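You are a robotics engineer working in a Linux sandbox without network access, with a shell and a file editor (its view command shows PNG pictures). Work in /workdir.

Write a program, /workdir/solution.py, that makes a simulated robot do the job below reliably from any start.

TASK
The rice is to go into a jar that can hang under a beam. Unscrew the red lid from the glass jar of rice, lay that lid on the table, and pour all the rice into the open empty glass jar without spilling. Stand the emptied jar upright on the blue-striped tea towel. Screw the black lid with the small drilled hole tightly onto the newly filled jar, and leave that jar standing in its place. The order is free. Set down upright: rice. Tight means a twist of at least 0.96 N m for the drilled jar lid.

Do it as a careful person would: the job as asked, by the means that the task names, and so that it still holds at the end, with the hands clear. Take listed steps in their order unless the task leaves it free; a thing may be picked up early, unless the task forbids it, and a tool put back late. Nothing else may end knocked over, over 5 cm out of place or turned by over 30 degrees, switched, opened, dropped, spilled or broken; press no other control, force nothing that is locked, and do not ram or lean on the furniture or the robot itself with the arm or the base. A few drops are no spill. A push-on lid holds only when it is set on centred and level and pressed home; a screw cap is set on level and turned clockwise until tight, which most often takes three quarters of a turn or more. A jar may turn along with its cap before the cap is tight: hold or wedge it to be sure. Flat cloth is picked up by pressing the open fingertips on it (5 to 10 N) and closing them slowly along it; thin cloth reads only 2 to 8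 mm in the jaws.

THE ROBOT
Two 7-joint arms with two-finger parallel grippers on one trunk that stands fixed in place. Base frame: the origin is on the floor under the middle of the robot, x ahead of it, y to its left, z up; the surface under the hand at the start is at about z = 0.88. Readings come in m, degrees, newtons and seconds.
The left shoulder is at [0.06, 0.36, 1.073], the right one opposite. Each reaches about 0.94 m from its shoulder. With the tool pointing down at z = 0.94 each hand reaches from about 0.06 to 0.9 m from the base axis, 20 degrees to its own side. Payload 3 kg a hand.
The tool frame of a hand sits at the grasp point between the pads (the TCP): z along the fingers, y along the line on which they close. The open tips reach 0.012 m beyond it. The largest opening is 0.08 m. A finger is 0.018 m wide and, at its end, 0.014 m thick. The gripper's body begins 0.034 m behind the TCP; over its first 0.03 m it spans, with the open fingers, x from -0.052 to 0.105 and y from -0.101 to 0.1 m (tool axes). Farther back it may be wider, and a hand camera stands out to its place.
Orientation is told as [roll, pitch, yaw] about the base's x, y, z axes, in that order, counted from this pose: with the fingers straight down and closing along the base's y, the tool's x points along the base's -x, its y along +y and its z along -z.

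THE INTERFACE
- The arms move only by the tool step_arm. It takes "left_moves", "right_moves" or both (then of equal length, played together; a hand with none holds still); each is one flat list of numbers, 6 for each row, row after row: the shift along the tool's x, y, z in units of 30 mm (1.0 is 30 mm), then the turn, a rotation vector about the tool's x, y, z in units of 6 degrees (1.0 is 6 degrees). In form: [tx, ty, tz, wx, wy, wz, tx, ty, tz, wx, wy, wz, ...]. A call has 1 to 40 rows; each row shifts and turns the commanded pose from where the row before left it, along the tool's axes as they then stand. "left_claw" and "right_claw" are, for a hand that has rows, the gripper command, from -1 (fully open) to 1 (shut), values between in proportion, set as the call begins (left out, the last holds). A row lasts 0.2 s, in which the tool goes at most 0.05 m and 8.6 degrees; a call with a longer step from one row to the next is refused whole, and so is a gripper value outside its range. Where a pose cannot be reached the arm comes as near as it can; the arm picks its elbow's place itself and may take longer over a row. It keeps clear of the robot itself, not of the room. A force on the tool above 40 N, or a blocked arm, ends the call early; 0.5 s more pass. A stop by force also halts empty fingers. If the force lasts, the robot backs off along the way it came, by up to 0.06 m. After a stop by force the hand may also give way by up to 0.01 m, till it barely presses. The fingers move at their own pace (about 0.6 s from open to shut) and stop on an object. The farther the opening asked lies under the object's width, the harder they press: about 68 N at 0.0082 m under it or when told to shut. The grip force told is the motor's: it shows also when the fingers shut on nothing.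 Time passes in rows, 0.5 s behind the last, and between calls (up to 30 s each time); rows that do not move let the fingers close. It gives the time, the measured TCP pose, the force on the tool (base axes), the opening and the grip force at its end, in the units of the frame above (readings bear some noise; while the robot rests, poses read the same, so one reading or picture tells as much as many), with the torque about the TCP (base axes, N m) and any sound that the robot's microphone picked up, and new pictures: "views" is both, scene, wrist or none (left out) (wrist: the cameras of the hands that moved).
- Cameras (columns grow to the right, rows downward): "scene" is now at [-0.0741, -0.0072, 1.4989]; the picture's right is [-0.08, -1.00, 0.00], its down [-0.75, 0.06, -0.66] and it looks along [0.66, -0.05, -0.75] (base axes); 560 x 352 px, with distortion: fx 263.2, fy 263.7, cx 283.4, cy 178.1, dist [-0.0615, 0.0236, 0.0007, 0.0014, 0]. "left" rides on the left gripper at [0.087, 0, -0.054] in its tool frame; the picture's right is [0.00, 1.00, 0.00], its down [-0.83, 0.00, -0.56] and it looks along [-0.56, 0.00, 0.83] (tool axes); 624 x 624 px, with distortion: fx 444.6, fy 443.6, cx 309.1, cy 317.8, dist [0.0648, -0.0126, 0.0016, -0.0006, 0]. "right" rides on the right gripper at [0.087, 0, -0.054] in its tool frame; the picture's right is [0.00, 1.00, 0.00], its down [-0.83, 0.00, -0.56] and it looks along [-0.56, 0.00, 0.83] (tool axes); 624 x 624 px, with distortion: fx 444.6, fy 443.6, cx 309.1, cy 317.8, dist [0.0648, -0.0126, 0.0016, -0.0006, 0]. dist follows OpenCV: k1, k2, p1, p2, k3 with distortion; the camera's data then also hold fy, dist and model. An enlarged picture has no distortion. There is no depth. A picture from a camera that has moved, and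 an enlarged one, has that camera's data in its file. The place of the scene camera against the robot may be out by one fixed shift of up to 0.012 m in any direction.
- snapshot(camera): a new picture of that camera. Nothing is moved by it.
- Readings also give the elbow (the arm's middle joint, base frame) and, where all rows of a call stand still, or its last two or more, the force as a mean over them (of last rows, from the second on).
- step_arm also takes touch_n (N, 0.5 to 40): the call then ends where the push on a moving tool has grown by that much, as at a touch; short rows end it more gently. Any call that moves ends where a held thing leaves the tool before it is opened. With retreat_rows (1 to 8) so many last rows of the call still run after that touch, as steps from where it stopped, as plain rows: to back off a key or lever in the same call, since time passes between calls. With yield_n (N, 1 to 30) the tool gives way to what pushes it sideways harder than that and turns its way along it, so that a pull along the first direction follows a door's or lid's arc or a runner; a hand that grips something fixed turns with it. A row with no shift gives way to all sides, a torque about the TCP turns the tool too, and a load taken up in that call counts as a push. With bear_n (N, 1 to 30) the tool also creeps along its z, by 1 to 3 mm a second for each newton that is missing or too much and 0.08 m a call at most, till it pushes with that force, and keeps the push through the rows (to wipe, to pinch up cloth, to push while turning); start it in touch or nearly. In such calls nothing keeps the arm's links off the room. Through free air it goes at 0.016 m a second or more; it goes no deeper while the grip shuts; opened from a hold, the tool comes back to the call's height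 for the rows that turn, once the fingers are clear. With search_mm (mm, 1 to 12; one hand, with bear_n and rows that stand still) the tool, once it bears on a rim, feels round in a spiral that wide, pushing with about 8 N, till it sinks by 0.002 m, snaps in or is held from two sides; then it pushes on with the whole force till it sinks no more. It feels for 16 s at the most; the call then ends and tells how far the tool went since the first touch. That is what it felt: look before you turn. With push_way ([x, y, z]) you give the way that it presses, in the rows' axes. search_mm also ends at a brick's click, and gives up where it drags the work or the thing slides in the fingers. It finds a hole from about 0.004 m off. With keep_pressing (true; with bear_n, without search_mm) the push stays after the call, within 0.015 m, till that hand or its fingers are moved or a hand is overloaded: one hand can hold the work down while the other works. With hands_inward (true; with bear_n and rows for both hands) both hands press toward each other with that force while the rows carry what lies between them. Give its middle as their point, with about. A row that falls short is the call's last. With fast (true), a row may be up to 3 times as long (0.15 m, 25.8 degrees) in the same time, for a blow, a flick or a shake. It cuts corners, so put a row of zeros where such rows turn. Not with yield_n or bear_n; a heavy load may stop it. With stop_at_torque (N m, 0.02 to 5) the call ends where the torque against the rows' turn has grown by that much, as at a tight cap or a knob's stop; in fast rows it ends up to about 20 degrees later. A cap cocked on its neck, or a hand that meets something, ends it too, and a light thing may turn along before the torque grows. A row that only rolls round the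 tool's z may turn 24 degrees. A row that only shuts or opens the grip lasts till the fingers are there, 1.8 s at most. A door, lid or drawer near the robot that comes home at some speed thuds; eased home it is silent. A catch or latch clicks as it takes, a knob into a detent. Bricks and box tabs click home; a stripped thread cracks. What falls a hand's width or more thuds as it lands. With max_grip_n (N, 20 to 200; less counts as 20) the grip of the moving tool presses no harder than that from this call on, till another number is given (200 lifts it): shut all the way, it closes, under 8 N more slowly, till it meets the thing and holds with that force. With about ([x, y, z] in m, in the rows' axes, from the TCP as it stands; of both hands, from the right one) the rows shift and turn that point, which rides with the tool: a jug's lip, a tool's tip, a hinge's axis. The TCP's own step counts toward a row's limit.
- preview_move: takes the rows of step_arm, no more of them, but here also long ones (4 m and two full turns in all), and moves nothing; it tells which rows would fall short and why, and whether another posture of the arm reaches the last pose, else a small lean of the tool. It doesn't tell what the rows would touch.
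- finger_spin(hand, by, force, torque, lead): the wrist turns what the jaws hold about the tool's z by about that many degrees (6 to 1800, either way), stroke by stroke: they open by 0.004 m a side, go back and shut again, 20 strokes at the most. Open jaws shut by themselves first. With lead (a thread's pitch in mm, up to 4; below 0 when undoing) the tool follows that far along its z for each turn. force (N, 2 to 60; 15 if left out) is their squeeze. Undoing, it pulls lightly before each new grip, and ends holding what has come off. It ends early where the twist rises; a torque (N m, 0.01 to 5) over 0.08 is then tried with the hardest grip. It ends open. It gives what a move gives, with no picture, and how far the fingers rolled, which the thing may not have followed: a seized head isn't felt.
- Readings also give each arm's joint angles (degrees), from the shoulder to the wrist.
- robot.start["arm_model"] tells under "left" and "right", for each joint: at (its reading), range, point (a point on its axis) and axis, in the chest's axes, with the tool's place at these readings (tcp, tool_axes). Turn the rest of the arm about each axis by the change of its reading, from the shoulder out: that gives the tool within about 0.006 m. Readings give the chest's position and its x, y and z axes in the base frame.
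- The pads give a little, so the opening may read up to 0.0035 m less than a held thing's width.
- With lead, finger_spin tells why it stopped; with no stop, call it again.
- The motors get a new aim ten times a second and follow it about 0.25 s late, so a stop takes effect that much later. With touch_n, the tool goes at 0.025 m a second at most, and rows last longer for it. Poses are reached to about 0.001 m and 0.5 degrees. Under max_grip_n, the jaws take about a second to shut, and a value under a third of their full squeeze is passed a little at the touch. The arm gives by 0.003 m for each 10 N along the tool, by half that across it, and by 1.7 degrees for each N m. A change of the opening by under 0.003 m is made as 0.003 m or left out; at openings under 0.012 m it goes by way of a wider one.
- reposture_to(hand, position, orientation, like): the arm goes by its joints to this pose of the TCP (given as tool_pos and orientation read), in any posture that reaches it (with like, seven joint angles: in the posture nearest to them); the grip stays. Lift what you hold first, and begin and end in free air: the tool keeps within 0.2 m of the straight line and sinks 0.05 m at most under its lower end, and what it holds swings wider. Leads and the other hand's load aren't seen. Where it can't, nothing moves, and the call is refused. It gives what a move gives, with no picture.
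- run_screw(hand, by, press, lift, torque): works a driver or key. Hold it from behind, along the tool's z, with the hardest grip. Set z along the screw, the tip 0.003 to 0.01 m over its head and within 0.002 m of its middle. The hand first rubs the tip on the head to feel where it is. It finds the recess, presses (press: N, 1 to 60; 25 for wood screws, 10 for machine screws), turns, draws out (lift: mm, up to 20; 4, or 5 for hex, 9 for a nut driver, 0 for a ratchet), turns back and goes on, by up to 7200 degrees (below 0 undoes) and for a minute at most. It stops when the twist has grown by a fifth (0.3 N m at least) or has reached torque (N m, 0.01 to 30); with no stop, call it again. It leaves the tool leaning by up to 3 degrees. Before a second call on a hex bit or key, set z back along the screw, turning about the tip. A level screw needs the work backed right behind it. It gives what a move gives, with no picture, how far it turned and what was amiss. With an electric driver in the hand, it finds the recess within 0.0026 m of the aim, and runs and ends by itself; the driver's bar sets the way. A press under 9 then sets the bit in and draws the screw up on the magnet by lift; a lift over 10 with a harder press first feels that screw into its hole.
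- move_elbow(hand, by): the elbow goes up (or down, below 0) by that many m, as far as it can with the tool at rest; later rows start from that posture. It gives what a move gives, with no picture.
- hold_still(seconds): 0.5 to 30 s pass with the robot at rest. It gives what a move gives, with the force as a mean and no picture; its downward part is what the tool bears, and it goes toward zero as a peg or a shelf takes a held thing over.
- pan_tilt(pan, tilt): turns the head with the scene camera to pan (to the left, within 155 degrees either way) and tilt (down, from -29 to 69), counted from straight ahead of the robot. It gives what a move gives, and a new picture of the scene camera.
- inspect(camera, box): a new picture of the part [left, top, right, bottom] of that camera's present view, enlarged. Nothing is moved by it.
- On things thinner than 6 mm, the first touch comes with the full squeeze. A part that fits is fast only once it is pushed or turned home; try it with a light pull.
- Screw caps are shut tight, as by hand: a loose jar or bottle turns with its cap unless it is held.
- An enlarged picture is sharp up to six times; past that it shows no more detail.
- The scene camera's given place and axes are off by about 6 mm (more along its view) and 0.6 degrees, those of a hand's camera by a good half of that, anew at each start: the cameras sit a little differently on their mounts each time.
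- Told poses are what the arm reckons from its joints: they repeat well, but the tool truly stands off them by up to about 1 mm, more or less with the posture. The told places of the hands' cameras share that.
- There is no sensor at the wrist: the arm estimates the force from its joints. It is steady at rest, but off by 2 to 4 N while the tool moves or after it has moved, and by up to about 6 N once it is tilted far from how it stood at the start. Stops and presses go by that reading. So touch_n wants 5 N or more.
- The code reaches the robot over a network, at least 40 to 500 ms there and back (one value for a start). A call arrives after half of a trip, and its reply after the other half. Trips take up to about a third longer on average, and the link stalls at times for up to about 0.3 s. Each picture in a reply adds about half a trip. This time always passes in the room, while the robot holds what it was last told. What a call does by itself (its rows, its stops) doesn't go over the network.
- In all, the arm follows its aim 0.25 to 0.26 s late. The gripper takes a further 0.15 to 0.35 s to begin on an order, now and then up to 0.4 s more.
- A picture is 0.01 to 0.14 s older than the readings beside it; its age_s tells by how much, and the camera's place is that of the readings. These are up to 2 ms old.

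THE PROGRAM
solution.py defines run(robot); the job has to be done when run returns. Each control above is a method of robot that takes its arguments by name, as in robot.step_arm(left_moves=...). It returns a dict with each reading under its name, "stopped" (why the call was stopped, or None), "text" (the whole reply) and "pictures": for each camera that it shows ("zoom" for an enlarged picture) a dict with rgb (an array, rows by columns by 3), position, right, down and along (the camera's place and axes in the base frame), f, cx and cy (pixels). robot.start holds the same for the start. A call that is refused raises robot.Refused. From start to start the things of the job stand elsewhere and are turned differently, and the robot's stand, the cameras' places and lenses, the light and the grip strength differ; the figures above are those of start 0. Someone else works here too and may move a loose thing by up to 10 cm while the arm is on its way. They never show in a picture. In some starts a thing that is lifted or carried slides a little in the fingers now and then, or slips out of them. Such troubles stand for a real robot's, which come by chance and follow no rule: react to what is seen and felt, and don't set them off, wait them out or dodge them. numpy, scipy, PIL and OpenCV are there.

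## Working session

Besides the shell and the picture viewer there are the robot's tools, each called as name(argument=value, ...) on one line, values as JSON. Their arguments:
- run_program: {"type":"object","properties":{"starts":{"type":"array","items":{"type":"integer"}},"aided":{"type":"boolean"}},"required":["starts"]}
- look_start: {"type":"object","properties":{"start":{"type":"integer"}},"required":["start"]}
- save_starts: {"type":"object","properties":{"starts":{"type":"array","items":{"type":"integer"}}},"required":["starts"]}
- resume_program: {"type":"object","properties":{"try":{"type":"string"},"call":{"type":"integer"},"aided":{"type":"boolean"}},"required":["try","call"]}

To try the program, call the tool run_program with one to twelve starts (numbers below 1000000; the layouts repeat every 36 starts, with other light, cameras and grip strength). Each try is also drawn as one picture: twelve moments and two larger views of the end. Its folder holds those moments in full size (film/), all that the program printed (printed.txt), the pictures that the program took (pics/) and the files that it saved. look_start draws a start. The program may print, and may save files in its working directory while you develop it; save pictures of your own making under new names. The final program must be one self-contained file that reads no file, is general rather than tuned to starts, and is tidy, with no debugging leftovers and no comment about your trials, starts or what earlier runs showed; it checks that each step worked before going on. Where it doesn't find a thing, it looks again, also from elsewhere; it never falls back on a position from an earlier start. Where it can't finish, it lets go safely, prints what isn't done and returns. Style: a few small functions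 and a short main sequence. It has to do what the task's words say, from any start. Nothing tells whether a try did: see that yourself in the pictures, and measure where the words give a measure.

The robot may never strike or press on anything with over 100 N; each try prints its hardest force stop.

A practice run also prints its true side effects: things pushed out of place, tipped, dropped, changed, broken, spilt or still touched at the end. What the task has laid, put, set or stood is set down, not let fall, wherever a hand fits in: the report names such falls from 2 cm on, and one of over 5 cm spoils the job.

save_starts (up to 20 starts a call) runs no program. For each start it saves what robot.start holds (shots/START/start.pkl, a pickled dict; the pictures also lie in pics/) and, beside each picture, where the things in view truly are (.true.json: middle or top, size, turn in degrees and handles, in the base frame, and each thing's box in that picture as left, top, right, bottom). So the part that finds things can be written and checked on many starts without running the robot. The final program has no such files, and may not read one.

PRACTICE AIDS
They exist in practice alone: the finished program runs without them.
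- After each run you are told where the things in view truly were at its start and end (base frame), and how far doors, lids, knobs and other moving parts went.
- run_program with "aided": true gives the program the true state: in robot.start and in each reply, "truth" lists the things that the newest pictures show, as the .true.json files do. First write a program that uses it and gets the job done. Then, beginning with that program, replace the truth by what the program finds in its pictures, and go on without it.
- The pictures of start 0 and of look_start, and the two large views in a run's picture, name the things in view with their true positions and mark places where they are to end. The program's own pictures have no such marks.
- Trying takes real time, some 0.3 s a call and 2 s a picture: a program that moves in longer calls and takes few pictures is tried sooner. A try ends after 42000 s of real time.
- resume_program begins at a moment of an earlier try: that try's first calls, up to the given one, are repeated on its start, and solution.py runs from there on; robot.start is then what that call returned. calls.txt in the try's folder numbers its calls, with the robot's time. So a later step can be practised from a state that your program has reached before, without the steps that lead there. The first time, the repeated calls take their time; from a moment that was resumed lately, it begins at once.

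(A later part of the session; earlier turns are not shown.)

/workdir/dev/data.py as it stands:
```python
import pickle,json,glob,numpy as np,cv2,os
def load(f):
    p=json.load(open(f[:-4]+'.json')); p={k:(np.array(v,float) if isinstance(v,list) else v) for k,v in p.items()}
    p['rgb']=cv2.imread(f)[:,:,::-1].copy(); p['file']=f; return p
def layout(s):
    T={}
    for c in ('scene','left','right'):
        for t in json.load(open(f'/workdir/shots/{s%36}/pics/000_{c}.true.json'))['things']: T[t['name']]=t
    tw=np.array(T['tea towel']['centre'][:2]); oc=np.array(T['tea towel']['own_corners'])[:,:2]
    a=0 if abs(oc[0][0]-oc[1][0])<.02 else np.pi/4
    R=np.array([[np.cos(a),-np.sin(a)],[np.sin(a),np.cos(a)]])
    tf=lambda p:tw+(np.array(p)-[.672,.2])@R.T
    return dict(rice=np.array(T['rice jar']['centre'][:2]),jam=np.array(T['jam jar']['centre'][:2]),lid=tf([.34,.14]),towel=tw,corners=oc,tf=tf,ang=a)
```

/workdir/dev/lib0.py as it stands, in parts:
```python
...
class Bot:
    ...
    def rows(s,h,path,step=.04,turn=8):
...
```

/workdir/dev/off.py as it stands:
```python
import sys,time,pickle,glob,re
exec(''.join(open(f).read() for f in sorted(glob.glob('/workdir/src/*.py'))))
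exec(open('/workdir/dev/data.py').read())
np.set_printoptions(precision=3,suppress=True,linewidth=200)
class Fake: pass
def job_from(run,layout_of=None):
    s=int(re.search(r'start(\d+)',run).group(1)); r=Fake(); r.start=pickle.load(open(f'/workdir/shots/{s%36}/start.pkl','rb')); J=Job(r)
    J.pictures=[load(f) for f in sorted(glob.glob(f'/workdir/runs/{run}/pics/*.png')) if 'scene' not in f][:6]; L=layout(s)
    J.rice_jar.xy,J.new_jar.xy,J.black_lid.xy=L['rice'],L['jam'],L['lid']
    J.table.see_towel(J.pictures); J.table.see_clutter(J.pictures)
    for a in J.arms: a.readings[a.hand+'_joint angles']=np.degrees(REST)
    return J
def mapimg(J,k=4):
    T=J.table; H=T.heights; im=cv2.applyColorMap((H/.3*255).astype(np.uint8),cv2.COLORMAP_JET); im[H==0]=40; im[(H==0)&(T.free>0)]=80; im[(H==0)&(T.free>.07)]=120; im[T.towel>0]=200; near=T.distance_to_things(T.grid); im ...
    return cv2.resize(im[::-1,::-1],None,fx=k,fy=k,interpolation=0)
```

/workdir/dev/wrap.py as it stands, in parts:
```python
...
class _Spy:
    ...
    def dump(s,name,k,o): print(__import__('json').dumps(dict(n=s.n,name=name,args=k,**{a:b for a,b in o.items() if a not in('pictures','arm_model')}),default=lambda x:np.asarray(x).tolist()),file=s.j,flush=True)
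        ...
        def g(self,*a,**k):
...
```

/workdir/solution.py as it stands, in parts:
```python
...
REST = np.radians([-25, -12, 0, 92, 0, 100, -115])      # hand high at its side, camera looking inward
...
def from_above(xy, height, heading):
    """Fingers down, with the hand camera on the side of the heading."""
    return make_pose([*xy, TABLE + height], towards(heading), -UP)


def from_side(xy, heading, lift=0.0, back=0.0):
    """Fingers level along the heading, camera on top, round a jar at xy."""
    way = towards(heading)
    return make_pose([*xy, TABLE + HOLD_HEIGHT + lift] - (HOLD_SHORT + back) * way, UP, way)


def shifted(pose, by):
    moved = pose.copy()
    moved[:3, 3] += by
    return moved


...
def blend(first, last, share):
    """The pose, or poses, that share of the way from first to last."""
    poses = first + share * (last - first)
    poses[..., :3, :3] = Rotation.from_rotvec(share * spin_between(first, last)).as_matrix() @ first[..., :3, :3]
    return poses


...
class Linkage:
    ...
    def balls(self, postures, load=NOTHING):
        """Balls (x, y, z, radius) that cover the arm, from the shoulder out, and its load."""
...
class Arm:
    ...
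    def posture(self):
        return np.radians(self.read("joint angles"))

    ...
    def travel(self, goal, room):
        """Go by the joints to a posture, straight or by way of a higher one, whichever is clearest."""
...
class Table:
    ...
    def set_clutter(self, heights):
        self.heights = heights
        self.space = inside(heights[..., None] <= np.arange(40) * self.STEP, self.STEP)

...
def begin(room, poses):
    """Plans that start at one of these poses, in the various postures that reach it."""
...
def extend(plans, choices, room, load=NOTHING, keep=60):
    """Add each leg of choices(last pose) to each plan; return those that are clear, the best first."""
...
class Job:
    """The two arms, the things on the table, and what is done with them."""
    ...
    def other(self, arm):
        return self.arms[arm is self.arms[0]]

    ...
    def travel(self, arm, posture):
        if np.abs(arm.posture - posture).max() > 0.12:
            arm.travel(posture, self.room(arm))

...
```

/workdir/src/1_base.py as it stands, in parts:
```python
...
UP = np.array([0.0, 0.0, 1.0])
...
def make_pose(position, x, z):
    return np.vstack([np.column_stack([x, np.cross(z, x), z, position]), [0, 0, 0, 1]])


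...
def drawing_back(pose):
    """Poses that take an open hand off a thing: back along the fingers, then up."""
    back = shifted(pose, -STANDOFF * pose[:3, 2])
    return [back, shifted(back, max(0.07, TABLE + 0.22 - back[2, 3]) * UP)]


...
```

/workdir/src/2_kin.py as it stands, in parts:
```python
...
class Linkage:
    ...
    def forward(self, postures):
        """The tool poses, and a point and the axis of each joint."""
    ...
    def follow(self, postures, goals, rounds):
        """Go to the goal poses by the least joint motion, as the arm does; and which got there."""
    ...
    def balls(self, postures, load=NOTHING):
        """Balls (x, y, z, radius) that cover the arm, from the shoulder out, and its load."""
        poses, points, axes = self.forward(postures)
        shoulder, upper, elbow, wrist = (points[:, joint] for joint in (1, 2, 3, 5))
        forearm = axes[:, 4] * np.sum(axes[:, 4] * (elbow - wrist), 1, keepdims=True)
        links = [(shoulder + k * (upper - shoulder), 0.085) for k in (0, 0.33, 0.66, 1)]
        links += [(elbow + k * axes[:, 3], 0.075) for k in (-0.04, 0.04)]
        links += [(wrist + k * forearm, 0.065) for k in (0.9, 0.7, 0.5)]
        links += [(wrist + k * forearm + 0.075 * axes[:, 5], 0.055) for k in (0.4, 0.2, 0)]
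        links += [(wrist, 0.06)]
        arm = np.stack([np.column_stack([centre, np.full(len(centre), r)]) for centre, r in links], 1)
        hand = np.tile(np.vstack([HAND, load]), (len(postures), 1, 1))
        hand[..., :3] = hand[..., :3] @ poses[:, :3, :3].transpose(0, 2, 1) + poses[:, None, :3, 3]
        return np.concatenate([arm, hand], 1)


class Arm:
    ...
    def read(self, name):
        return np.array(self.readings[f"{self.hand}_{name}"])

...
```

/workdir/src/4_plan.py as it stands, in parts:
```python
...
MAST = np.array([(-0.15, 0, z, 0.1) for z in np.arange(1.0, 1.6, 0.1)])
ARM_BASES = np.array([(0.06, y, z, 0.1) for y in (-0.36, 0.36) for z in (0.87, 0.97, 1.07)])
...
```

```bash
cd /workdir && cat > dev/calls.py <<'E'
import json,sys,numpy as np
def calls(run): return [json.loads(l) for l in open(f'/workdir/runs/{run}/calls.jsonl')]
if __name__=='__main__':
    C=calls(sys.argv[1]); a,b=int(sys.argv[2]),int(sys.argv[3])
    for c in C:
        if a<=c['n']<=b:
            k={x:(np.round(y,2).tolist() if isinstance(y,list) and len(y)<8 else ('%d rows'%(len(y)//6) if isinstance(y,list) else y)) for x,y in c['args'].items()}
            h=k.get('hand') or k.get('camera') or ('left' if 'left_moves' in k else 'right')
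            print(c['n'],c.get('t'),c['name'],k,'->',c.get('refused') or (c.get(h+'_tool_pos'),c.get(h+'_joint angles'),c['stopped']))
            if len(sys.argv)>4 and 'text' in c: print('   ',c['text'][:int(sys.argv[4])].replace('\n',' | '))
E
grep -h REFUSED runs/017*/log.txt | head -5; python3 dev/calls.py 017_start37 66 70; echo; n=$(grep -h REFUSED runs/017_start40/log.txt | cut -d' ' -f1); python3 dev/calls.py 017_start40 $((n-4)) $n; grep 'out of reach' runs/017_start41/log.txt;  python3 dev/calls.py 017_start41 114 116 700
```

```text
70 t=134 REFUSED reposture_to it found no way there; nothing moved
77 t=156 REFUSED reposture_to it found no way there; nothing moved
84 t=175 REFUSED reposture_to it found no way there; nothing moved
166 t=316 REFUSED reposture_to it found no way there; nothing moved
66 122.5 step_arm {'left_moves': [-0.01, -0.03, 0.0, 0.02, -0.0, 0.02]} -> ([0.3376, -0.0915, 1.1452], [48.1, -5.6, 9.9, 114.0, 0.9, 71.5, -32.2], None)
67 None snapshot {'camera': 'left'} -> (None, None, None)
68 130.0 reposture_to {'hand': 'left', 'position': [0.4, -0.1, 1.13], 'orientation': [25.49, 18.44, -103.64], 'like': [55.46, -1.06, 6.59, 114.93, -34.03, 65.61, -31.54]} -> ([0.3982, -0.0964, 1.1283], [48.4, -1.3, 13.5, 115.2, -33.9, 65.2, -31.6], None)
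69 131.9 reposture_to {'hand': 'left', 'position': [0.42, -0.15, 1.14], 'orientation': [47.22, 40.02, -116.53], 'like': [62.82, 3.47, 3.28, 115.86, -68.95, 59.72, -30.88]} -> ([0.4218, -0.1473, 1.1361], [50.6, 3.6, 15.8, 115.9, -69.7, 60.2, -30.5], None)
70 133.8 reposture_to {'hand': 'left', 'position': [0.39, -0.23, 1.14], 'orientation': [65.97, 64.13, -129.21], 'like': [70.18, 8.01, -0.02, 116.79, -103.88, 53.83, -30.21]} -> ([0.3903, -0.2249, 1.1359], [66.3, 8.0, 4.1, 116.8, -103.9, 54.3, -30.8], None)
70 None reposture_to {'hand': 'left', 'position': [0.31, -0.29, 1.1], 'orientation': [-135.0, 90.0, 0.0], 'like': [77.53, 12.54, -3.33, 117.71, -138.81, 47.94, -29.55]} -> it found no way there; nothing moved

162 310.9 reposture_to {'hand': 'right', 'position': [0.22, -0.13, 1.1], 'orientation': [-135.0, 90.0, 0.0], 'like': [84.67, -10.63, 7.66, 147.3, -51.21, 119.36, -33.3]} -> ([0.2247, -0.1259, 1.1021], [81.9, -10.8, 10.4, 147.4, -51.1, 118.9, -33.5], None)
163 311.7 step_arm {'right_moves': [-0.0, 0.0, 0.01, -0.02, -0.0, -0.0]} -> ([0.2249, -0.1259, 1.1021], [81.9, -10.9, 10.3, 147.3, -51.0, 118.9, -33.6], None)
164 None snapshot {'camera': 'right'} -> (None, None, None)
165 314.5 step_arm {'right_moves': '9 rows'} -> ([0.2251, -0.1267, 0.9414], [78.8, 14.5, 10.4, 145.8, -48.3, 105.7, -13.1], None)
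166 316.4 reposture_to {'hand': 'left', 'position': [0.56, 0.16, 1.22], 'orientation': [-6.26, 1.63, -156.95], 'like': [-10.64, -1.34, 34.39, 97.55, -4.71, 87.02, -132.76]} -> ([0.5623, 0.1542, 1.2185], [2.4, -1.2, 21.6, 97.5, -5.1, 87.2, -132.5], None)
166 None reposture_to {'hand': 'left', 'position': [0.28, -0.18, 1.14], 'orientation': [-0.0, -0.0, 135.0], 'like': [1.82, 9.21, 70.28, 103.21, -9.03, 73.85, -150.62]} -> it found no way there; nothing moved
115 t=204   !! pour the left arm did not get through: out of reach
114 199.2 reposture_to {'hand': 'right', 'position': [0.48, -0.56, 1.34], 'orientation': [0.01, -0.0, 90.0], 'like': [-25.0, -12.0, 0.0, 92.0, 0.0, 100.0, -115.0]} -> ([0.4833, -0.5573, 1.34], [-22.9, -12.0, -1.6, 92.0, -0.5, 99.9, -114.8], None)
    t: 199.2 | left_tool_pos: [0.3699, -0.2536, 0.9427] | left_orientation: [-98.2, 90.0, 52.5] | left_contact_force: [2.6, 2.4, -2.6] | left_wrist_torque: [-0.09, 0.25, -0.59] | left_width: 0.0706 | left_grip_force: 68.2 | left_joint angles: [50.7, 32.3, 23.7, 119.1, -137.7, 74.9, -29.8] | left_elbow: [0.182, 0.1589, 1.3001] | right_tool_pos: [0.4833, -0.5573, 1.34] | right_orientation: [0.0, 0.2, 90.2] | right_contact_force: [0.7, 0.8, 0.4] | right_wrist_torque: [-0.09, 0.11, 0.01] | right_width: 0.0796 | right_grip_force: 0.0 | right_joint angles: [-22.9, -12.0, -1.6, 92.0, -0.5, 99.9, -114.8] | right_elbow: [0.073, -0.3679, 1.3987] | chest position: [-0.0, 0.0, 1.0731] | chest axes: [[1.0, 0.0001, 0.0], [-0.0001, 1.0, 0.0], [0
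115 204.1 step_arm {'left_moves': '33 rows'} -> ([0.3485, -0.1255, 1.0927], [53.3, 12.0, 29.2, 124.5, -92.2, 96.0, -44.8], None)
    t: 204.1 | left_tool_pos: [0.3485, -0.1255, 1.0927] | left_orientation: [81.2, 90.0, -88.0] | left_contact_force: [2.2, 2.4, -1.5] | left_wrist_torque: [0.01, 0.34, -0.32] | left_width: 0.0706 | left_grip_force: 67.8 | left_joint angles: [53.3, 12.0, 29.2, 124.5, -92.2, 96.0, -44.8] | left_elbow: [0.109, 0.2271, 1.367] | left hand out of reach, approached as far as the arm can: row 17 (row 17: the arm would meet the other arm; short by 0.009 m and 3.0 degrees) | right_tool_pos: [0.4831, -0.5571, 1.3399] | right_orientation: [0.0, 0.2, 90.2] | right_contact_force: [1.0, -0.5, -0.6] | right_wrist_torque: [0.0, 0.13, -0.01] | right_width: 0.0796 | right_grip_force: 0.1 | right_joint angles: [-22.9, -12.1, -1.7, 92.2, -0.5, 99
116 210.4 step_arm {'left_moves': '24 rows'} -> ([0.3458, 0.0652, 0.9815], [50.2, 16.1, 25.8, 136.8, -69.9, 107.9, -24.1], None)
    t: 210.4 | left_tool_pos: [0.3458, 0.0652, 0.9815] | left_orientation: [-149.1, 89.7, 71.5] | left_contact_force: [0.0, 2.9, -2.0] | left_wrist_torque: [0.05, 0.37, -0.34] | left_width: 0.0706 | left_grip_force: 68.0 | left_joint angles: [50.2, 16.1, 25.8, 136.8, -69.9, 107.9, -24.1] | left_elbow: [0.134, 0.2152, 1.3561] | right_tool_pos: [0.4829, -0.5573, 1.3399] | right_orientation: [0.0, 0.2, 90.2] | right_contact_force: [0.3, -1.5, 1.0] | right_wrist_torque: [0.12, 0.06, 0.05] | right_width: 0.0796 | right_grip_force: 0.0 | right_joint angles: [-22.9, -12.1, -1.7, 92.2, -0.6, 99.8, -114.8] | right_elbow: [0.072, -0.368, 1.399] | left joints allow a turn about the tool's z of: [180.0, -140.0] | chest position: [-0.0001, 0.0
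```

```bash
cd /workdir && cat > dev/probe.py <<'E'

import json
def run(robot):
    warnings.filterwarnings("ignore")
    J=Job(robot); rng=np.random.default_rng(1); out=open('probe.jsonl','w')
    J.table.set_clutter(np.full(J.table.grid.shape[:2],0.13)*(J.table.grid[...,0]>0.15))
    for a in J.arms: J.travel(a,REST)
    def probe(a,n):
        o=J.other(a); B=o.links.balls(o.posture[None])[0]
        for i in range(n):
            tgt=B[rng.integers(len(B)),:3] if rng.random()<.7 else np.array([rng.uniform(-.15,.05),rng.uniform(-.3,.3),rng.uniform(.9,1.5)])
            P=a.pose; part=a.links.balls(a.posture[None])[0][rng.integers(8,30),:3]
            d=tgt-part+rng.normal(0,.04,3); d*=min(1,.6/np.linalg.norm(d))
            rv=rng.normal(0,.4,3); G=shifted(P,d); G[:3,:3]=Rotation.from_rotvec(rv).as_matrix()@P[:3,:3]
            poses=[P]+[blend(P,G,s) for s in np.arange(1,41)/40]
            ch=np.linalg.inv(poses[:-1])@poses[1:]; rows=np.hstack([ch[:,:3,3]/.03,Rotation.from_matrix(ch[:,:3,:3]).as_rotvec(degrees=True)/6])
            try: r=robot.preview_move(**{a.hand+'_moves':rows.ravel().tolist()}); t=r['text']
            except robot.Refused as e: t='REFUSED '+str(e)
            print(json.dumps(dict(hand=a.hand,q=a.posture.tolist(),qo=o.posture.tolist(),poses=np.array(poses).tolist(),text=t)),file=out,flush=True)
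    def goto(a,poses):
        room=J.room(a); pl=extend(begin(room,poses),lambda p:[[p]],room)
        for p in pl[:3]:
            try: J.travel(a,p.postures[0]); return True
            except (Trouble,robot.Refused) as e: print('no',a.hand,str(e)[:80])
    for a in J.arms:
        s=1 if a.hand=='left' else -1; o=J.other(a)
        for h in (0,-45*s,-90*s):
            if goto(a,[from_side((.4,0),h,.17,.07)]): probe(a,10)
        if goto(a,[from_above((.35,0),.3,h) for h in range(0,360,60)]): probe(a,8)
        for h in (0,-60*s,180):
            J.travel(o,REST)
            if goto(a,[from_side((.38,0),h,.15,0)]):
                for xy in ((.45,-.25*s),(.3,-.2*s)):
                    if goto(o,[from_above(xy,.4,h) for h in range(0,360,60)]): probe(o,7); probe(a,3)
        J.travel(o,REST); J.travel(a,REST)
E
cat src/*.py dev/probe.py > solution.py
```

```text
(no output)
```

run_program(starts=[38], aided=true)

```text
start 38: the program ran to its end; ended at 299 s after 286 calls; force stops 0; side effects: none; picture: runs/018_start38/film.png
truly, at the start (base frame, m): rice jar middle [0.25, 0.007, 0.942], turned 132.0 degrees; jam jar middle [0.432, 0.014, 0.942], turned 91.0 degrees; tea towel middle [0.672, 0.2, 0.881], its own corners [[0.488, 0.329, 0.882], [0.486, 0.086, 0.881], [0.847, 0.077, 0.882], [0.85, 0.32, 0.882]], 100% lying open; timber block middle [0.54, -0.21, 0.902], turned -86.0 degrees; drill driver chuck middle [0.613, -0.505, 1.098], turned to 0.0 degrees (shut 0.0, open 360.0); jar lid middle [0.25, 0.007, 1.001], turned 132.0 degrees
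truly, at the end (base frame, m): rice jar middle [0.25, 0.007, 0.942], turned 132.0 degrees; jam jar middle [0.432, 0.014, 0.942], turned 91.0 degrees; tea towel middle [0.672, 0.2, 0.881], its own corners [[0.488, 0.329, 0.882], [0.486, 0.086, 0.881], [0.847, 0.077, 0.882], [0.85, 0.32, 0.882]], 100% lying open; gear slider middle [0.564, -0.59, 1.133], slid to 0.0 (shut 0.0, open 0.01); drill driver chuck middle [0.613, -0.505, 1.098], turned to 0.0 degrees (shut 0.0, open 360.0); drill driver middle [0.56, -0.586, 1.017], turned 55.0 degrees; battery pack middle [0.574, -0.573, 0.906], turned 53.0 degrees; drill driver battery release middle [0.602, -0.524, 0.91], turned to -0.0 degrees (shut 0.0, open 10.0)
truly, parts that move: drill driver chuck turns from 0 (shut) to 360 (open) degrees: 0 at the start, 0 to 0 on the way, 0 at the end; drill driver battery release turns from 0 (shut) to 10 (open) degrees: -0 at the start, -0 to -0 on the way, -0 at the end; gear slider slides from 0 (shut) to 10 (open) mm: 0 at the start, 0 to 0 on the way, 0 at the end
```

```bash
cd /workdir && python3 - <<'E'
import json,re,collections
D=[json.loads(l) for l in open('runs/018_start38/probe.jsonl')]
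print(len(D))
for d in D[:4]: print(d['text'][:700].replace('\n',' | ')); print()
c=collections.Counter(m for d in D for m in set(re.findall(r'row \d+: ([^;]*);',d['text']))); print(c)
E
```

```text
176
left hand would fall short: row 29, 30, 31, 32, 33, 34, 35, 36, 37, 38, 39, 40 (row 29: the arm is stretched; short by 0.004 m and 0.0 degrees; no clear posture reaches the last pose from here)

left hand would fall short: row 13, 14, 15, 16, 17, 18, 19, 20, 21, 22, 23, 24, 25, 26, 27, 28, 29, 30, 31, 32, 33, 34, 35, 36, 37, 38, 39, 40 (row 13: the arm would meet the other arm; short by 0.01 m and 0.0 degrees; no clear posture reaches the last pose from here)

left hand would fall short: row 18, 19, 20, 21, 22, 23, 24, 25, 26, 27, 28, 29, 30, 31, 32, 33, 34, 35, 36, 37, 38, 39, 40 (row 18: the arm would meet the other arm; short by 0.014 m and 1.0 degrees; no clear posture reaches the last pose from here)

every row is in reach

Counter({'the arm would meet the other arm': 88, 'the arm is stretched': 23, "the arm would meet the robot's body": 16, 'joint 5 at its end (1 is at the shoulder)': 4, 'joint 7 at its end (1 is at the shoulder)': 3, 'joint 2, 4 at its end (1 is at the shoulder)': 3, 'joint 5, 6 at its end (1 is at the shoulder)': 1, 'joint 4, 5 at its end (1 is at the shoulder)': 1})
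```

```bash
cd /workdir && cat > dev/t8.py <<'E'
exec(open('/workdir/dev/off.py').read())
import collections
r=Fake(); r.start=pickle.load(open('shots/2/start.pkl','rb')); J=Job(r); A={a.hand:a for a in J.arms}
D=[json.loads(l) for l in open('runs/018_start38/probe.jsonl')]
names=['sh','up1','up2','up3','el','el','f.9','f.7','f.5','f.4','f.2','f0','wr']+['h']*8+['fing']*4+['l7a','l7b','l7c','box','s1','s2','cam','stalk']
rows=[]
for d in D:
    a=A[d['hand']]; o=J.other(a); q=np.array([d['q']]); P=np.array(d['poses']); Q=[]
    for p in P: q=a.links.follow(q,p[None],3)[0]; Q.append(q[0])
    m=re.search(r'row (\d+): ([^;]*);',d['text']); k=int(m.group(1)) if m else 41; why=m.group(2) if m else 'ok'
    rows.append((d['hand'],np.array(Q),np.array(d['qo']),k,why))
    if 'meet' not in why: continue
    B=a.links.balls(np.array(Q[k:k+1]))[0]; O=o.links.balls(np.array([d['qo']]))[0]
    if 'other' in why:
        O=np.vstack([O,ARM_BASES[ARM_BASES[:,1]*(1 if o.hand=='left' else -1)>0]])
        G=cdist(B[:,:3],O[:,:3])-B[:,3:]-O[:,3]; i,j=np.unravel_index(G.argmin(),G.shape)
        print('O %.3f %s-%s'%(G.min(),names[i],(names+['base']*3)[j]),end='; ')
    else:
        G=cdist(B[6:,:3],MAST[:,:3])-B[6:,3:]-MAST[:,3]; i,j=np.unravel_index(G.argmin(),G.shape)
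        print('\nBODY',d['hand'],'%.3f'%G.min(),names[i+6],B[i+6,:3],'tcp',P[k][:3,3],'wr',B[12,:3],'el',B[4,:3])
pickle.dump(rows,open('dev/probe.pkl','wb'))
E
python3 dev/t8.py
```

```text
O 0.032 l7c-base; O -0.001 l7c-el; O -0.015 h-up2; 
BODY left -0.089 l7c [-0.103  0.021  1.224] tcp [0.135 0.059 1.271] wr [-0.085  0.106  1.264] el [-0.082  0.494  1.338]
O -0.001 h-el; O 0.043 s2-up1; 
BODY left -0.083 l7c [-0.098  0.004  1.064] tcp [0.145 0.001 1.097] wr [-0.069  0.058  1.138] el [-0.033  0.361  1.388]
O -0.041 cam-f.4; O 0.041 fing-base; O -0.030 fing-up2; O 0.007 fing-el; 
BODY left -0.073 h [-0.118 -0.046  1.092] tcp [-0.056 -0.05   1.02 ] wr [-0.035 -0.033  1.243] el [-0.033  0.335  1.388]

BODY left -0.029 wr [-0.044 -0.077  1.294] tcp [-0.073 -0.172  1.092] wr [-0.044 -0.077  1.294] el [-0.007  0.304  1.39 ]
O -0.045 l7a-h; O -0.038 l7c-f0; O -0.043 box-f0; 
BODY right 0.092 f0 [-0.036 -0.215  1.246] tcp [ 0.116 -0.231  1.053] wr [ 0.014 -0.269  1.259] el [-0.184 -0.578  1.114]
O -0.042 s2-h; O -0.009 s2-el; O -0.051 h-f0; O -0.040 h-f0; O -0.063 h-f.4; O -0.053 h-f0; O -0.025 cam-h; O -0.048 h-f0; O -0.016 fing-l7a; O -0.019 fing-f.4; 
BODY right -0.088 f0 [-0.115 -0.046  1.466] tcp [ 0.076 -0.01   1.33 ] wr [-0.058 -0.086  1.494] el [-0.146 -0.43   1.32 ]
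O -0.023 fing-h; O -0.010 h-f.2; O -0.013 fing-s1; O -0.043 h-h; O -0.019 h-wr; O -0.044 box-h; O -0.037 h-h; O -0.041 box-h; O -0.041 h-h; 
BODY left 0.119 f0 [0.076 0.155 1.089] tcp [ 0.207 -0.022  1.014] wr [0.149 0.169 1.098] el [0.007 0.384 1.397]
O 0.025 box-f.5; O 0.001 fing-h; O 0.013 fing-s1; O -0.008 l7c-f.4; 
BODY right -0.032 f0 [-0.109 -0.109  1.461] tcp [ 0.067 -0.198  1.329] wr [-0.058 -0.139  1.507] el [-0.084 -0.494  1.337]
O -0.039 h-cam; O 0.023 box-f.5; 
BODY right -0.099 f0 [-0.135  0.028  1.354] tcp [0.003 0.091 1.172] wr [-0.065  0.033  1.379] el [-0.003 -0.356  1.396]
O -0.012 h-el; O -0.034 s1-h; O -0.031 h-fing; O 0.000 l7a-fing; O -0.007 h-fing; O -0.012 l7c-up2; O 0.033 l7c-up1; 
BODY right -0.071 f0 [-0.088 -0.008  0.943] tcp [0.104 0.098 0.854] wr [-0.09   0.064  0.963] el [ 0.128 -0.093  1.252]

BODY right -0.066 l7c [-0.116 -0.053  1.25 ] tcp [ 0.12  -0.116  1.265] wr [-0.103 -0.144  1.276] el [-0.039 -0.529  1.338]
O 0.010 h-el; O 0.010 l7c-el; 
BODY right -0.079 wr [-0.085  0.049  1.403] tcp [0.074 0.202 1.362] wr [-0.085  0.049  1.403] el [-0.138 -0.336  1.335]
O 0.062 h-f.5; O 0.032 fing-up1; O -0.004 f0-el; O 0.062 fing-base; 
BODY right -0.088 h [-0.118 -0.018  1.02 ] tcp [-0.053 -0.04   0.924] wr [-0.032 -0.04   1.148] el [ 0.071 -0.326  1.4  ]

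BODY right -0.068 f0 [-0.085 -0.018  1.655] tcp [0.047 0.041 1.467] wr [-0.013 -0.017  1.676] el [ 0.082 -0.272  1.389]
O -0.060 h-f.5; 
BODY left 0.175 h [0.036 0.24  1.135] tcp [0.086 0.247 1.055] wr [0.074 0.269 1.278] el [-0.254  0.435  1.135]
O -0.012 fing-s1; O -0.044 h-h; O -0.049 l7c-base; O 0.000 fing-h; O -0.004 fing-wr; O -0.011 fing-f.5; O -0.031 fing-s1; O -0.007 fing-h; O -0.034 s1-h; O -0.024 fing-h; O -0.025 l7a-fing; O -0.000 l7b-fing; O -0.036 h-s1; O -0.026 box-f.5; O -0.011 h-wr; O -0.044 h-h; 
BODY left -0.071 wr [-0.075  0.019  1.446] tcp [0.032 0.003 1.249] wr [-0.075  0.019  1.446] el [-0.211  0.339  1.259]
O -0.022 box-f.5; O -0.029 h-h; O 0.012 h-el; O -0.034 s1-h; O -0.012 fing-wr; O -0.047 s1-h; O -0.045 s1-h; O -0.025 fing-h; O -0.043 wr-h; O -0.009 box-f.4; O -0.011 l7c-el; O 0.013 box-f0; O -0.023 fing-h; O -0.007 s2-fing; O -0.034 fing-base; O -0.039 s1-h; O -0.006 box-el; O -0.005 box-el; O -0.039 f0-box; O -0.019 s1-fing; O -0.015 l7a-fing; 
```

```bash
cd /workdir && cat > dev/t9.py <<'E'
exec(open('/workdir/dev/off.py').read())
from calls import calls
r=Fake(); r.start=pickle.load(open('shots/2/start.pkl','rb')); J=Job(r); A={a.hand:a for a in J.arms}
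names=['sh','up1','up2','up3','el','el','f.9','f.7','f.5','f.4','f.2','f0','wr']+['h']*8+['fing']*4+['l7a','l7b','l7c','box','s1','s2','cam','stalk']
def show(hand,q,qo):
    a=A[hand]; o=J.other(a); B=a.links.balls(np.array([q]))[0]; O=np.vstack([o.links.balls(np.array([qo]))[0],ARM_BASES,MAST]); N=names+['base']*6+['mast']*9
    G=cdist(B[:,:3],O[:,:3])-B[:,3:]-O[:,3]; G[:6,len(names):]=9
    return [('%.3f'%G[i,j],names[i],N[j]) for i,j in zip(*np.unravel_index(np.argsort(G,axis=None)[:3],G.shape))],B[12,:3]
for run in sys.argv[1:]:
    C=calls(run); last=None
    for c in C:
        if 'refused' in c and c['name']=='reposture_to':
            h=c['args']['hand']; g='left' if h=='right' else 'right'; q0=np.radians(last[h+'_joint angles']); q1=np.radians(c['args']['like']); print(run,c['n'],h)
            for s in (0,.25,.5,.75,1): print('  ',s,*show(h,q0+s*(q1-q0),np.radians(last[g+'_joint angles'])))
            print(np.degrees(A[h].links.limits))
            break
        if 'out of reach' in c.get('text',''):
            h='left' if 'left_moves' in c['args'] else 'right'; g='left' if h=='right' else 'right'
            print(run,c['n'],*show(h,np.radians(c[h+'_joint angles']),np.radians(c[g+'_joint angles'])))
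        if 'left_joint angles' in c: last=c
E
cd dev; sed -i "s#open('shots#open('/workdir/shots#" t9.py; python3 t9.py 017_start37 017_start40 017_start41
```

```text
017_start37 70 left
   0 [('0.099', 'l7c', 'up1'), ('0.108', 'l7c', 'base'), ('0.114', 'l7b', 'up1')] [ 0.225 -0.099  1.223]
   0.25 [('0.101', 'l7c', 'up1'), ('0.102', 'l7c', 'base'), ('0.103', 'l7b', 'base')] [ 0.218 -0.104  1.212]
   0.5 [('0.080', 's2', 'base'), ('0.081', 'h', 'base'), ('0.094', 's2', 'sh')] [ 0.21  -0.109  1.201]
   0.75 [('0.053', 'h', 'base'), ('0.058', 's2', 'base'), ('0.067', 'h', 'base')] [ 0.201 -0.114  1.19 ]
   1 [('0.028', 'h', 'base'), ('0.037', 'h', 'base'), ('0.040', 's2', 'base')] [ 0.193 -0.118  1.178]
[[-164.  -99. -164.    6. -164.  -33. -209.]
 [ 164.   99.  164.  174.  164.  179.  119.]]
017_start40 166 left
   0 [('0.209', 'sh', 'l7c'), ('0.212', 'sh', 'wr'), ('0.239', 'sh', 'l7b')] [0.485 0.167 1.43 ]
   0.25 [('0.209', 'sh', 'l7c'), ('0.212', 'sh', 'wr'), ('0.239', 'sh', 'l7b')] [0.452 0.08  1.401]
   0.5 [('0.204', 'f.5', 'f.9'), ('0.209', 'f.5', 'f.7'), ('0.209', 'sh', 'l7c')] [0.399 0.006 1.377]
   0.75 [('0.129', 'wr', 'el'), ('0.137', 'wr', 'f.9'), ('0.147', 'wr', 'f.7')] [ 0.332 -0.053  1.36 ]
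   1 [('0.041', 'wr', 'el'), ('0.043', 'l7b', 'el'), ('0.045', 'l7c', 'el')] [ 0.253 -0.094  1.352]
[[-164.  -99. -164.    6. -164.  -33. -209.]
 [ 164.   99.  164.  174.  164.  179.  119.]]
017_start41 115 [('0.050', 'l7c', 'base'), ('0.065', 'l7c', 'sh'), ('0.073', 'l7b', 'base')] [ 0.134 -0.103  1.155]
```

```bash
cd /workdir && sed -n 126,140p runs/016_start41/calls.txt; cat > solution.py <<'E'
def run(robot):
    o=robot.start
    print({k:o[k] for k in o if k.startswith('left') and 'joint' in k or k in('left_tool_pos','left_orientation','right_tool_pos','right_joint angles')})
    for c in ('scene','left','right'):
        print(c,[(t['name'],t['centre']) for t in robot.snapshot(camera=c)['truth'] if t['name']=='jam jar'])
E
```

```text
126 243.7 s hold_still
127 243.7 s snapshot
128 251.1 s step_arm
129 252.6 s reposture_to
130 254.1 s reposture_to
131 255.5 s reposture_to
132 256.9 s reposture_to
133 264.3 s step_arm
134 265.5 s step_arm
135 268.3 s step_arm
136 269.3 s step_arm
137 271.1 s step_arm
138 274.0 s step_arm
139 275.8 s reposture_to
140 277.3 s reposture_to
```

resume_program(try="016_start41", call=132, aided=true)

```text
start 41: the program ran to its end; ended at 257 s after 3 calls; force stops 0; side effects: rice jar is still touched; picture: runs/019_start41/film.png
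truly, at the start (base frame, m): rice jar middle [0.374, -0.255, 0.942], turned -29.0 degrees; jam jar middle [0.419, -0.015, 0.942], turned 105.0 degrees; tea towel middle [0.672, 0.25, 0.881], its own corners [[0.488, 0.379, 0.882], [0.486, 0.136, 0.881], [0.847, 0.127, 0.882], [0.85, 0.37, 0.882]], 100% lying open; jar lid middle [0.374, -0.255, 1.001], turned -29.0 degrees; drill driver chuck middle [0.613, -0.455, 1.098], turned to 0.0 degrees (shut 0.0, open 360.0); timber block middle [0.54, -0.16, 0.902], turned -86.0 degrees; gear slider middle [0.564, -0.54, 1.133], slid to 0.0 (shut 0.0, open 0.01); wood screw middle [0.514, -0.349, 0.887], turned 16.0 degrees; drill driver direction switch middle [0.568, -0.526, 1.062], slid to 0.004 (shut -0.004, open 0.004); drill driver trigger middle [0.58, -0.513, 1.043], slid to -0.0 (shut 0.0, open 0.009); wood screw middle [0.503, -0.35, 0.887], turned -29.0 degrees; wood screw middle [0.547, -0.349, 0.887], turned 166.0 degrees; wood screw middle [0.529, -0.35, 0.887], turned -19.0 degrees; screw tin middle [0.53, -0.35, 0.888], turned -90.0 degrees
truly, at the end (base frame, m): rice jar middle [0.341, 0.062, 0.983], turned 47.0 degrees; jam jar middle [0.419, -0.015, 0.942], turned 105.0 degrees; tea towel middle [0.672, 0.25, 0.881], its own corners [[0.488, 0.379, 0.882], [0.486, 0.136, 0.881], [0.847, 0.127, 0.882], [0.85, 0.37, 0.882]], 100% lying open; drilled jar lid middle [0.34, 0.19, 0.885], turned -90.0 degrees; gear slider middle [0.564, -0.54, 1.133], slid to 0.0 (shut 0.0, open 0.01); drill driver direction switch middle [0.568, -0.526, 1.062], slid to 0.004 (shut -0.004, open 0.004); drill driver chuck middle [0.613, -0.455, 1.098], turned to 0.0 degrees (shut 0.0, open 360.0); drill driver middle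 [0.56, -0.536, 1.017], turned 55.0 degrees; timber block middle [0.54, -0.16, 0.902], turned -86.0 degrees; drill driver trigger middle [0.58, -0.513, 1.043], slid to -0.0 (shut 0.0, open 0.009); battery pack middle [0.574, -0.523, 0.906], turned 53.0 degrees; wood screw middle [0.514, -0.349, 0.887], turned 16.0 degrees
truly, parts that move: drill driver chuck turns from 0 (shut) to 360 (open) degrees: 0 at the start, 0 to 0 on the way, 0 at the end; gear slider slides from 0 (shut) to 10 (open) mm: 0 at the start, 0 to 0 on the way, 0 at the end; drill driver direction switch slides from -4 (shut) to 4 (open) mm: 4 at the start, 4 to 4 on the way, 4 at the end; drill driver trigger slides from 0 (shut) to 9 (open) mm: -0 at the start, -0 to -0 on the way, -0 at the end; drill driver battery release turns from 0 (shut) to 10 (open) degrees: -0 at the start, -0 to -0 on the way, -0 at the end
{'left_tool_pos': [0.3395, 0.0598, 0.983], 'left_orientation': [-79.1, 89.4, 146.4], 'left_joint angles': [92.3, 17.2, -16.9, 133.6, -59.9, 101.3, -28.8], 'right_tool_pos': [0.4828, -0.558, 1.34], 'right_joint angles': [-23.3, -12.1, -1.5, 92.2, -0.1, 99.8, -115.0]}
scene [('jam jar', [0.419, -0.015, 0.942])]
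left [('jam jar', [0.419, -0.015, 0.942])]
right [('jam jar', [0.419, -0.015, 0.942])]
```

resume_program(try="016_start41", call=133, aided=true)

```text
start 41: the program ran to its end; ended at 265 s after 3 calls; force stops 0; side effects: rice jar is still touched; picture: runs/020_start41/film.png
truly, at the start (base frame, m): rice jar middle [0.374, -0.255, 0.942], turned -29.0 degrees; jam jar middle [0.419, -0.015, 0.942], turned 105.0 degrees; tea towel middle [0.672, 0.25, 0.881], its own corners [[0.488, 0.379, 0.882], [0.486, 0.136, 0.881], [0.847, 0.127, 0.882], [0.85, 0.37, 0.882]], 100% lying open; jar lid middle [0.374, -0.255, 1.001], turned -29.0 degrees; drill driver chuck middle [0.613, -0.455, 1.098], turned to 0.0 degrees (shut 0.0, open 360.0); timber block middle [0.54, -0.16, 0.902], turned -86.0 degrees; gear slider middle [0.564, -0.54, 1.133], slid to 0.0 (shut 0.0, open 0.01); wood screw middle [0.514, -0.349, 0.887], turned 16.0 degrees; drill driver direction switch middle [0.568, -0.526, 1.062], slid to 0.004 (shut -0.004, open 0.004); drill driver trigger middle [0.58, -0.513, 1.043], slid to -0.0 (shut 0.0, open 0.009); wood screw middle [0.503, -0.35, 0.887], turned -29.0 degrees; wood screw middle [0.547, -0.349, 0.887], turned 166.0 degrees; wood screw middle [0.529, -0.35, 0.887], turned -19.0 degrees; screw tin middle [0.53, -0.35, 0.888], turned -90.0 degrees
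truly, at the end (base frame, m): rice jar middle [0.7, 0.248, 0.984], turned 77.0 degrees; jam jar middle [0.419, -0.015, 0.942], turned 105.0 degrees; tea towel middle [0.672, 0.25, 0.881], its own corners [[0.488, 0.379, 0.882], [0.486, 0.136, 0.881], [0.847, 0.127, 0.882], [0.85, 0.37, 0.882]], 100% lying open; gear slider middle [0.564, -0.54, 1.133], slid to 0.0 (shut 0.0, open 0.01); drill driver direction switch middle [0.568, -0.526, 1.062], slid to 0.004 (shut -0.004, open 0.004); drill driver chuck middle [0.613, -0.455, 1.098], turned to 0.0 degrees (shut 0.0, open 360.0); drill driver middle [0.56, -0.536, 1.017], turned 55.0 degrees; drill driver trigger middle [0.58, -0.513, 1.043], slid to -0.0 (shut 0.0, open 0.009); drilled jar lid middle [0.34, 0.19, 0.885], turned -90.0 degrees; timber block middle [0.54, -0.16, 0.902], turned -86.0 degrees; battery pack middle [0.574, -0.523, 0.906], turned 53.0 degrees
truly, parts that move: drill driver chuck turns from 0 (shut) to 360 (open) degrees: 0 at the start, 0 to 0 on the way, 0 at the end; gear slider slides from 0 (shut) to 10 (open) mm: 0 at the start, 0 to 0 on the way, 0 at the end; drill driver direction switch slides from -4 (shut) to 4 (open) mm: 4 at the start, 4 to 4 on the way, 4 at the end; drill driver trigger slides from 0 (shut) to 9 (open) mm: -0 at the start, -0 to -0 on the way, -0 at the end
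{'left_tool_pos': [0.6994, 0.2449, 0.983], 'left_orientation': [66.6, 90.0, -38.1], 'left_joint angles': [54.8, 47.0, -32.8, 93.2, -61.9, 85.9, -49.1], 'right_tool_pos': [0.4831, -0.5575, 1.3402], 'right_joint angles': [-23.2, -12.2, -1.5, 92.2, -0.2, 99.7, -114.9], "left joints allow a turn about the tool's z of": [160.0, -200.0]}
scene [('jam jar', [0.419, -0.015, 0.942])]
left [('jam jar', [0.419, -0.015, 0.942])]
right [('jam jar', [0.419, -0.015, 0.942])]
```

```bash
cd /workdir && cat > dev/t10.py <<'E'
exec(open('/workdir/dev/off.py').read())
r=Fake(); r.start=pickle.load(open('/workdir/shots/5/start.pkl','rb')); J=Job(r); a=J.arms[0]
names=['sh','up1','up2','up3','el','el','f.9','f.7','f.5','f.4','f.2','f0','wr']+['h']*8+['fing']*4+['l7a','l7b','l7c','box','s1','s2','cam','stalk']
q=np.radians([[54.8, 47.0, -32.8, 93.2, -61.9, 85.9, -49.1]]); P=a.links.forward(q)[0][0]; D=shifted(P,-.04*UP); keys=[P,D,*drawing_back(D)]
for f,l in zip(keys,keys[1:]):
    for s in (.5,1):
        q=a.links.follow(q,blend(f,l,s)[None],5)[0]; B=a.links.balls(q)[0]
        be=np.linalg.norm(B[:,:2]-[.419,-.015],axis=1)-.036; up=B[:,2]-1.005; g=np.hypot(np.maximum(be,0),np.maximum(up,0))-B[:,3]; g2=np.maximum(be,up)-B[:,3]; i=g.argmin(); print(names[i],B[i],'%.3f %.3f'%(g[i],g2.min()))
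print(a.links.points,a.links.axes,np.degrees(a.links.zero))
E
python3 dev/t10.py; grep -n -A3 -B3 FREE runs/016_start41/log.txt | cut -c1-150
```

```text
wr [0.584 0.061 1.022 0.06 ] 0.087 0.081
f.5 [0.446 0.08  1.135 0.065] 0.079 0.065
wr [0.575 0.027 1.003 0.06 ] 0.066 0.062
wr [ 0.565 -0.007  1.001  0.06 ] 0.050 0.048
wr [ 0.561 -0.006  1.074  0.06 ] 0.067 0.046
wr [ 0.556 -0.004  1.145  0.06 ] 0.113 0.080
[[0.06  0.36  1.073]
 [0.06  0.36  1.073]
 [0.034 0.366 1.388]
 [0.111 0.339 1.395]
 [0.457 0.221 1.538]
 [0.457 0.221 1.538]
 [0.54  0.192 1.431]] [[ 0.     0.    -1.   ]
 [ 0.222  0.975  0.   ]
 [ 0.084 -0.019 -0.996]
 [ 0.322  0.947  0.009]
 [-0.934  0.319 -0.16 ]
 [ 0.323  0.946  0.   ]
 [-0.     0.     1.   ]] [12.84 -4.94  5.96 85.69  0.52 99.22 18.84]
47-134 t=266    left {'touch_n': 15} [0.6994, 0.245, 0.9675] F [1.3, 4.1, 0.3] Tz -0.06 0.03 w 0.0702 g 67.3 
48-135 t=268    left {'touch_n': 6} [0.6998, 0.2451, 0.9426] F [-0.5, 4.5, 1.2] Tz -0.26 0.03 w 0.0702 g 66.5 eft hand): the force on the tool changed
49-136 t=269    left {'touch_n': 6} [0.6998, 0.2447, 0.9425] F [0.1, 3.1, 1.9] Tz -0.16 0.03 w 0.0702 g 67.2 ft hand): the force on the tool changed b
50:138 t=274    moved jam jar [0.417, -0.023, 0.942] tilt 0 FREE (was [0.419, -0.015, 0.942])
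51-142 t=278   look left rice jar [0.7003 0.2481] shift 0.7 match 0.71 err [-0.7  1.1] tool [ 1.1 -0.7]
52-142 t=278 screw_on
53-142 t=278 find black lid
```

```bash
cd /workdir && ls runs/020_start41/pics runs/019_start41/pics && cat > dev/t11.py <<'E'
exec(open('/workdir/dev/off.py').read())
r=Fake(); r.start=pickle.load(open('/workdir/shots/5/start.pkl','rb')); J=Job(r); a=J.arms[0]
ims=[]
for run,q in (('020',[54.8, 47.0, -32.8, 93.2, -61.9, 85.9, -49.1]),('019',[92.3, 17.2, -16.9, 133.6, -59.9, 101.3, -28.8])):
  row=[]
  for cam in ('scene','right'):
    p=load(sorted(glob.glob(f'runs/{run}_start41/pics/*{cam}.png'))[-1]); im=cv2.resize(p['rgb'][...,::-1],None,fx=1.4,fy=1.4)
    for i,b in enumerate(a.links.balls(np.radians([q]))[0][:13]):
        d=b[:3]-p['position']; z=d@p['along']
        if z>.05: cv2.circle(im,(int(1.4*(p['cx']+p['f']*(d@p['right'])/z)),int(1.4*(p['cy']+p['f']*(d@p['down'])/z))),int(1.4*p['f']*b[3]/z),(0,0,255) if 9<=i<=11 else (0,255,0),1)
    row.append(im[:492])
  ims.append(np.hstack(row))
cv2.imwrite('dev/v.png',np.vstack(ims))
E
python3 dev/t11.py
```

```text
runs/019_start41/pics:
164_scene.json
164_scene.png
165_left.json
165_left.png
166_right.json
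166_right.png

runs/020_start41/pics:
166_scene.json
166_scene.png
167_left.json
167_left.png
168_right.json
168_right.png
```

View /workdir/dev/v.png

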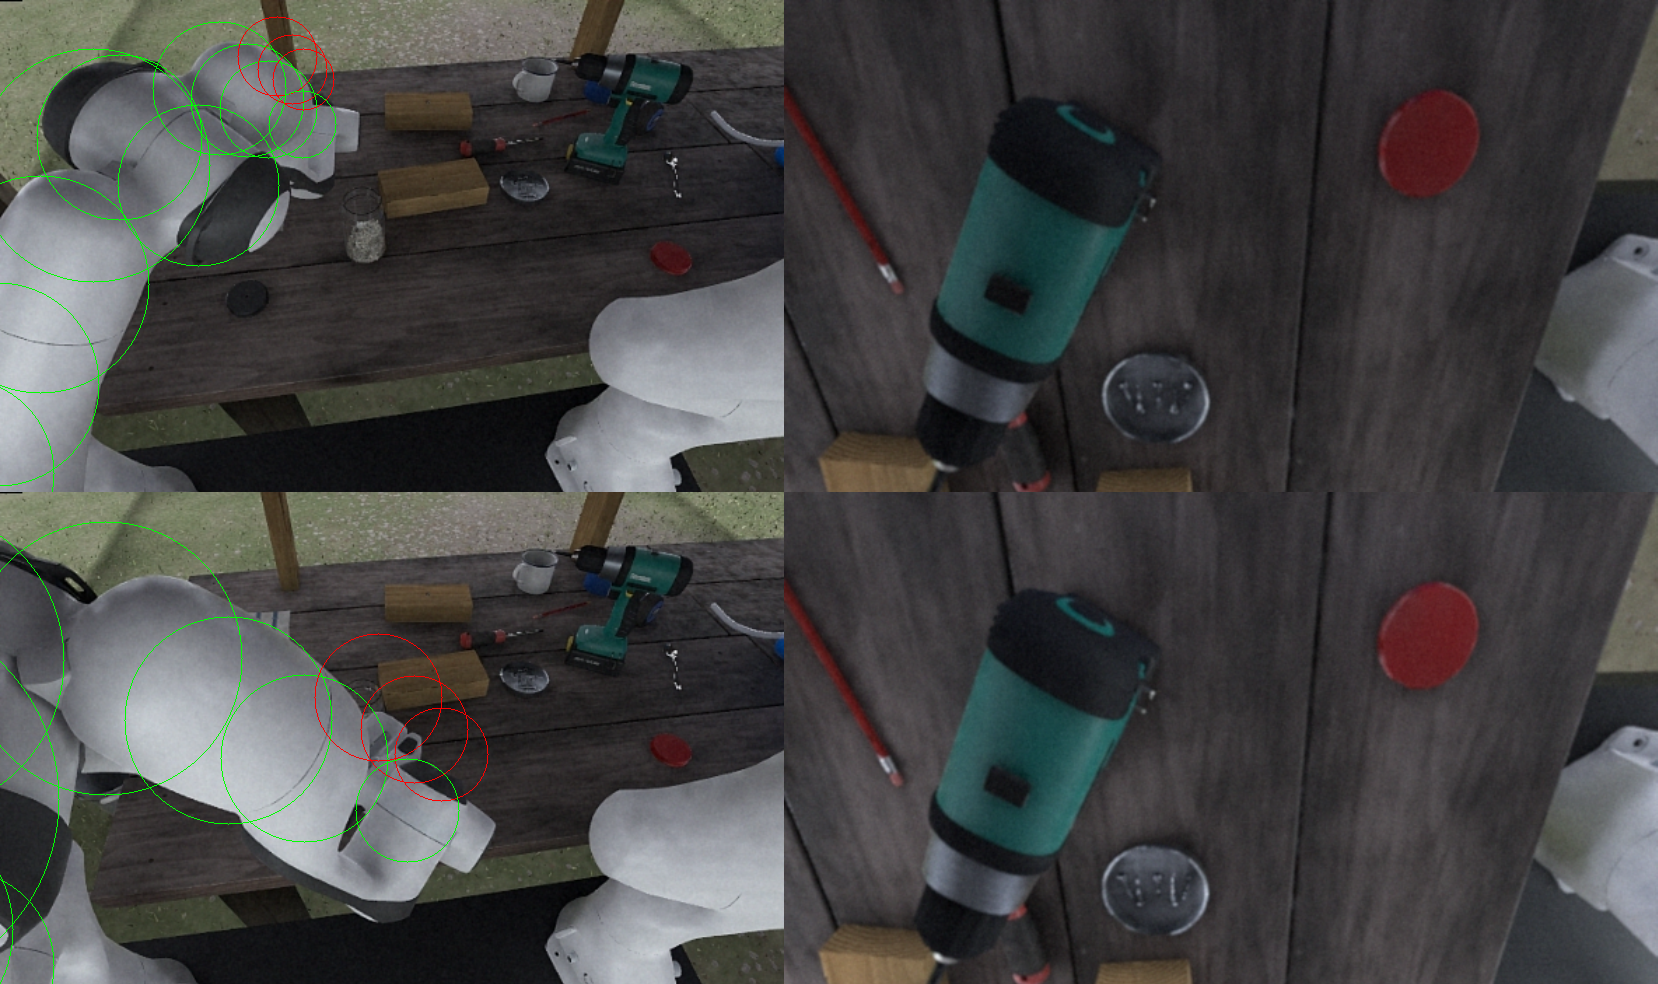

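```bash
cd /workdir && sed -i 's/wrist + k \* forearm + 0.075 \* axes\[:, 5\]/wrist + k * forearm - 0.075 * axes[:, 5]/' src/2_kin.py && cat > dev/t12.py <<'E'

def run(robot):
    warnings.filterwarnings("ignore")
    import json
    J=Job(robot); J.table.set_clutter(np.full(J.table.grid.shape[:2],0.13)*(J.table.grid[...,0]>0.15)); L,R=J.arms; out=[]
    for a in J.arms: J.travel(a,REST)
    # right camera looks at the left arm from the side
    d=np.array([-.15,1,-.15]); d/=np.linalg.norm(d); x=np.cross(np.cross(d,UP),d); x/=np.linalg.norm(x); z=d*.83+x*.56; xx=x*.83-d*.56
    P=make_pose([.5,-.4,1.32],xx/np.linalg.norm(xx),z/np.linalg.norm(z)); room=J.room(R); J.travel(R,extend(begin(room,[P]),lambda p:[[p]],room)[0].postures[0])
    for q in ([20,10,0,110,0,60,-45],[20,10,0,110,90,90,45],[20,10,0,110,-90,90,45],[-20,10,0,100,0,150,-45],[20,10,40,100,-150,60,-45],[10,0,0,100,0,100,-135]):
        J.travel(L,np.radians(q)); robot.snapshot(camera='right'); robot.snapshot(camera='scene'); out.append(L.posture.tolist())
    json.dump(out,open('q.json','w'))
E
cat src/*.py dev/t12.py > solution.py
```

```text
(no output)
```

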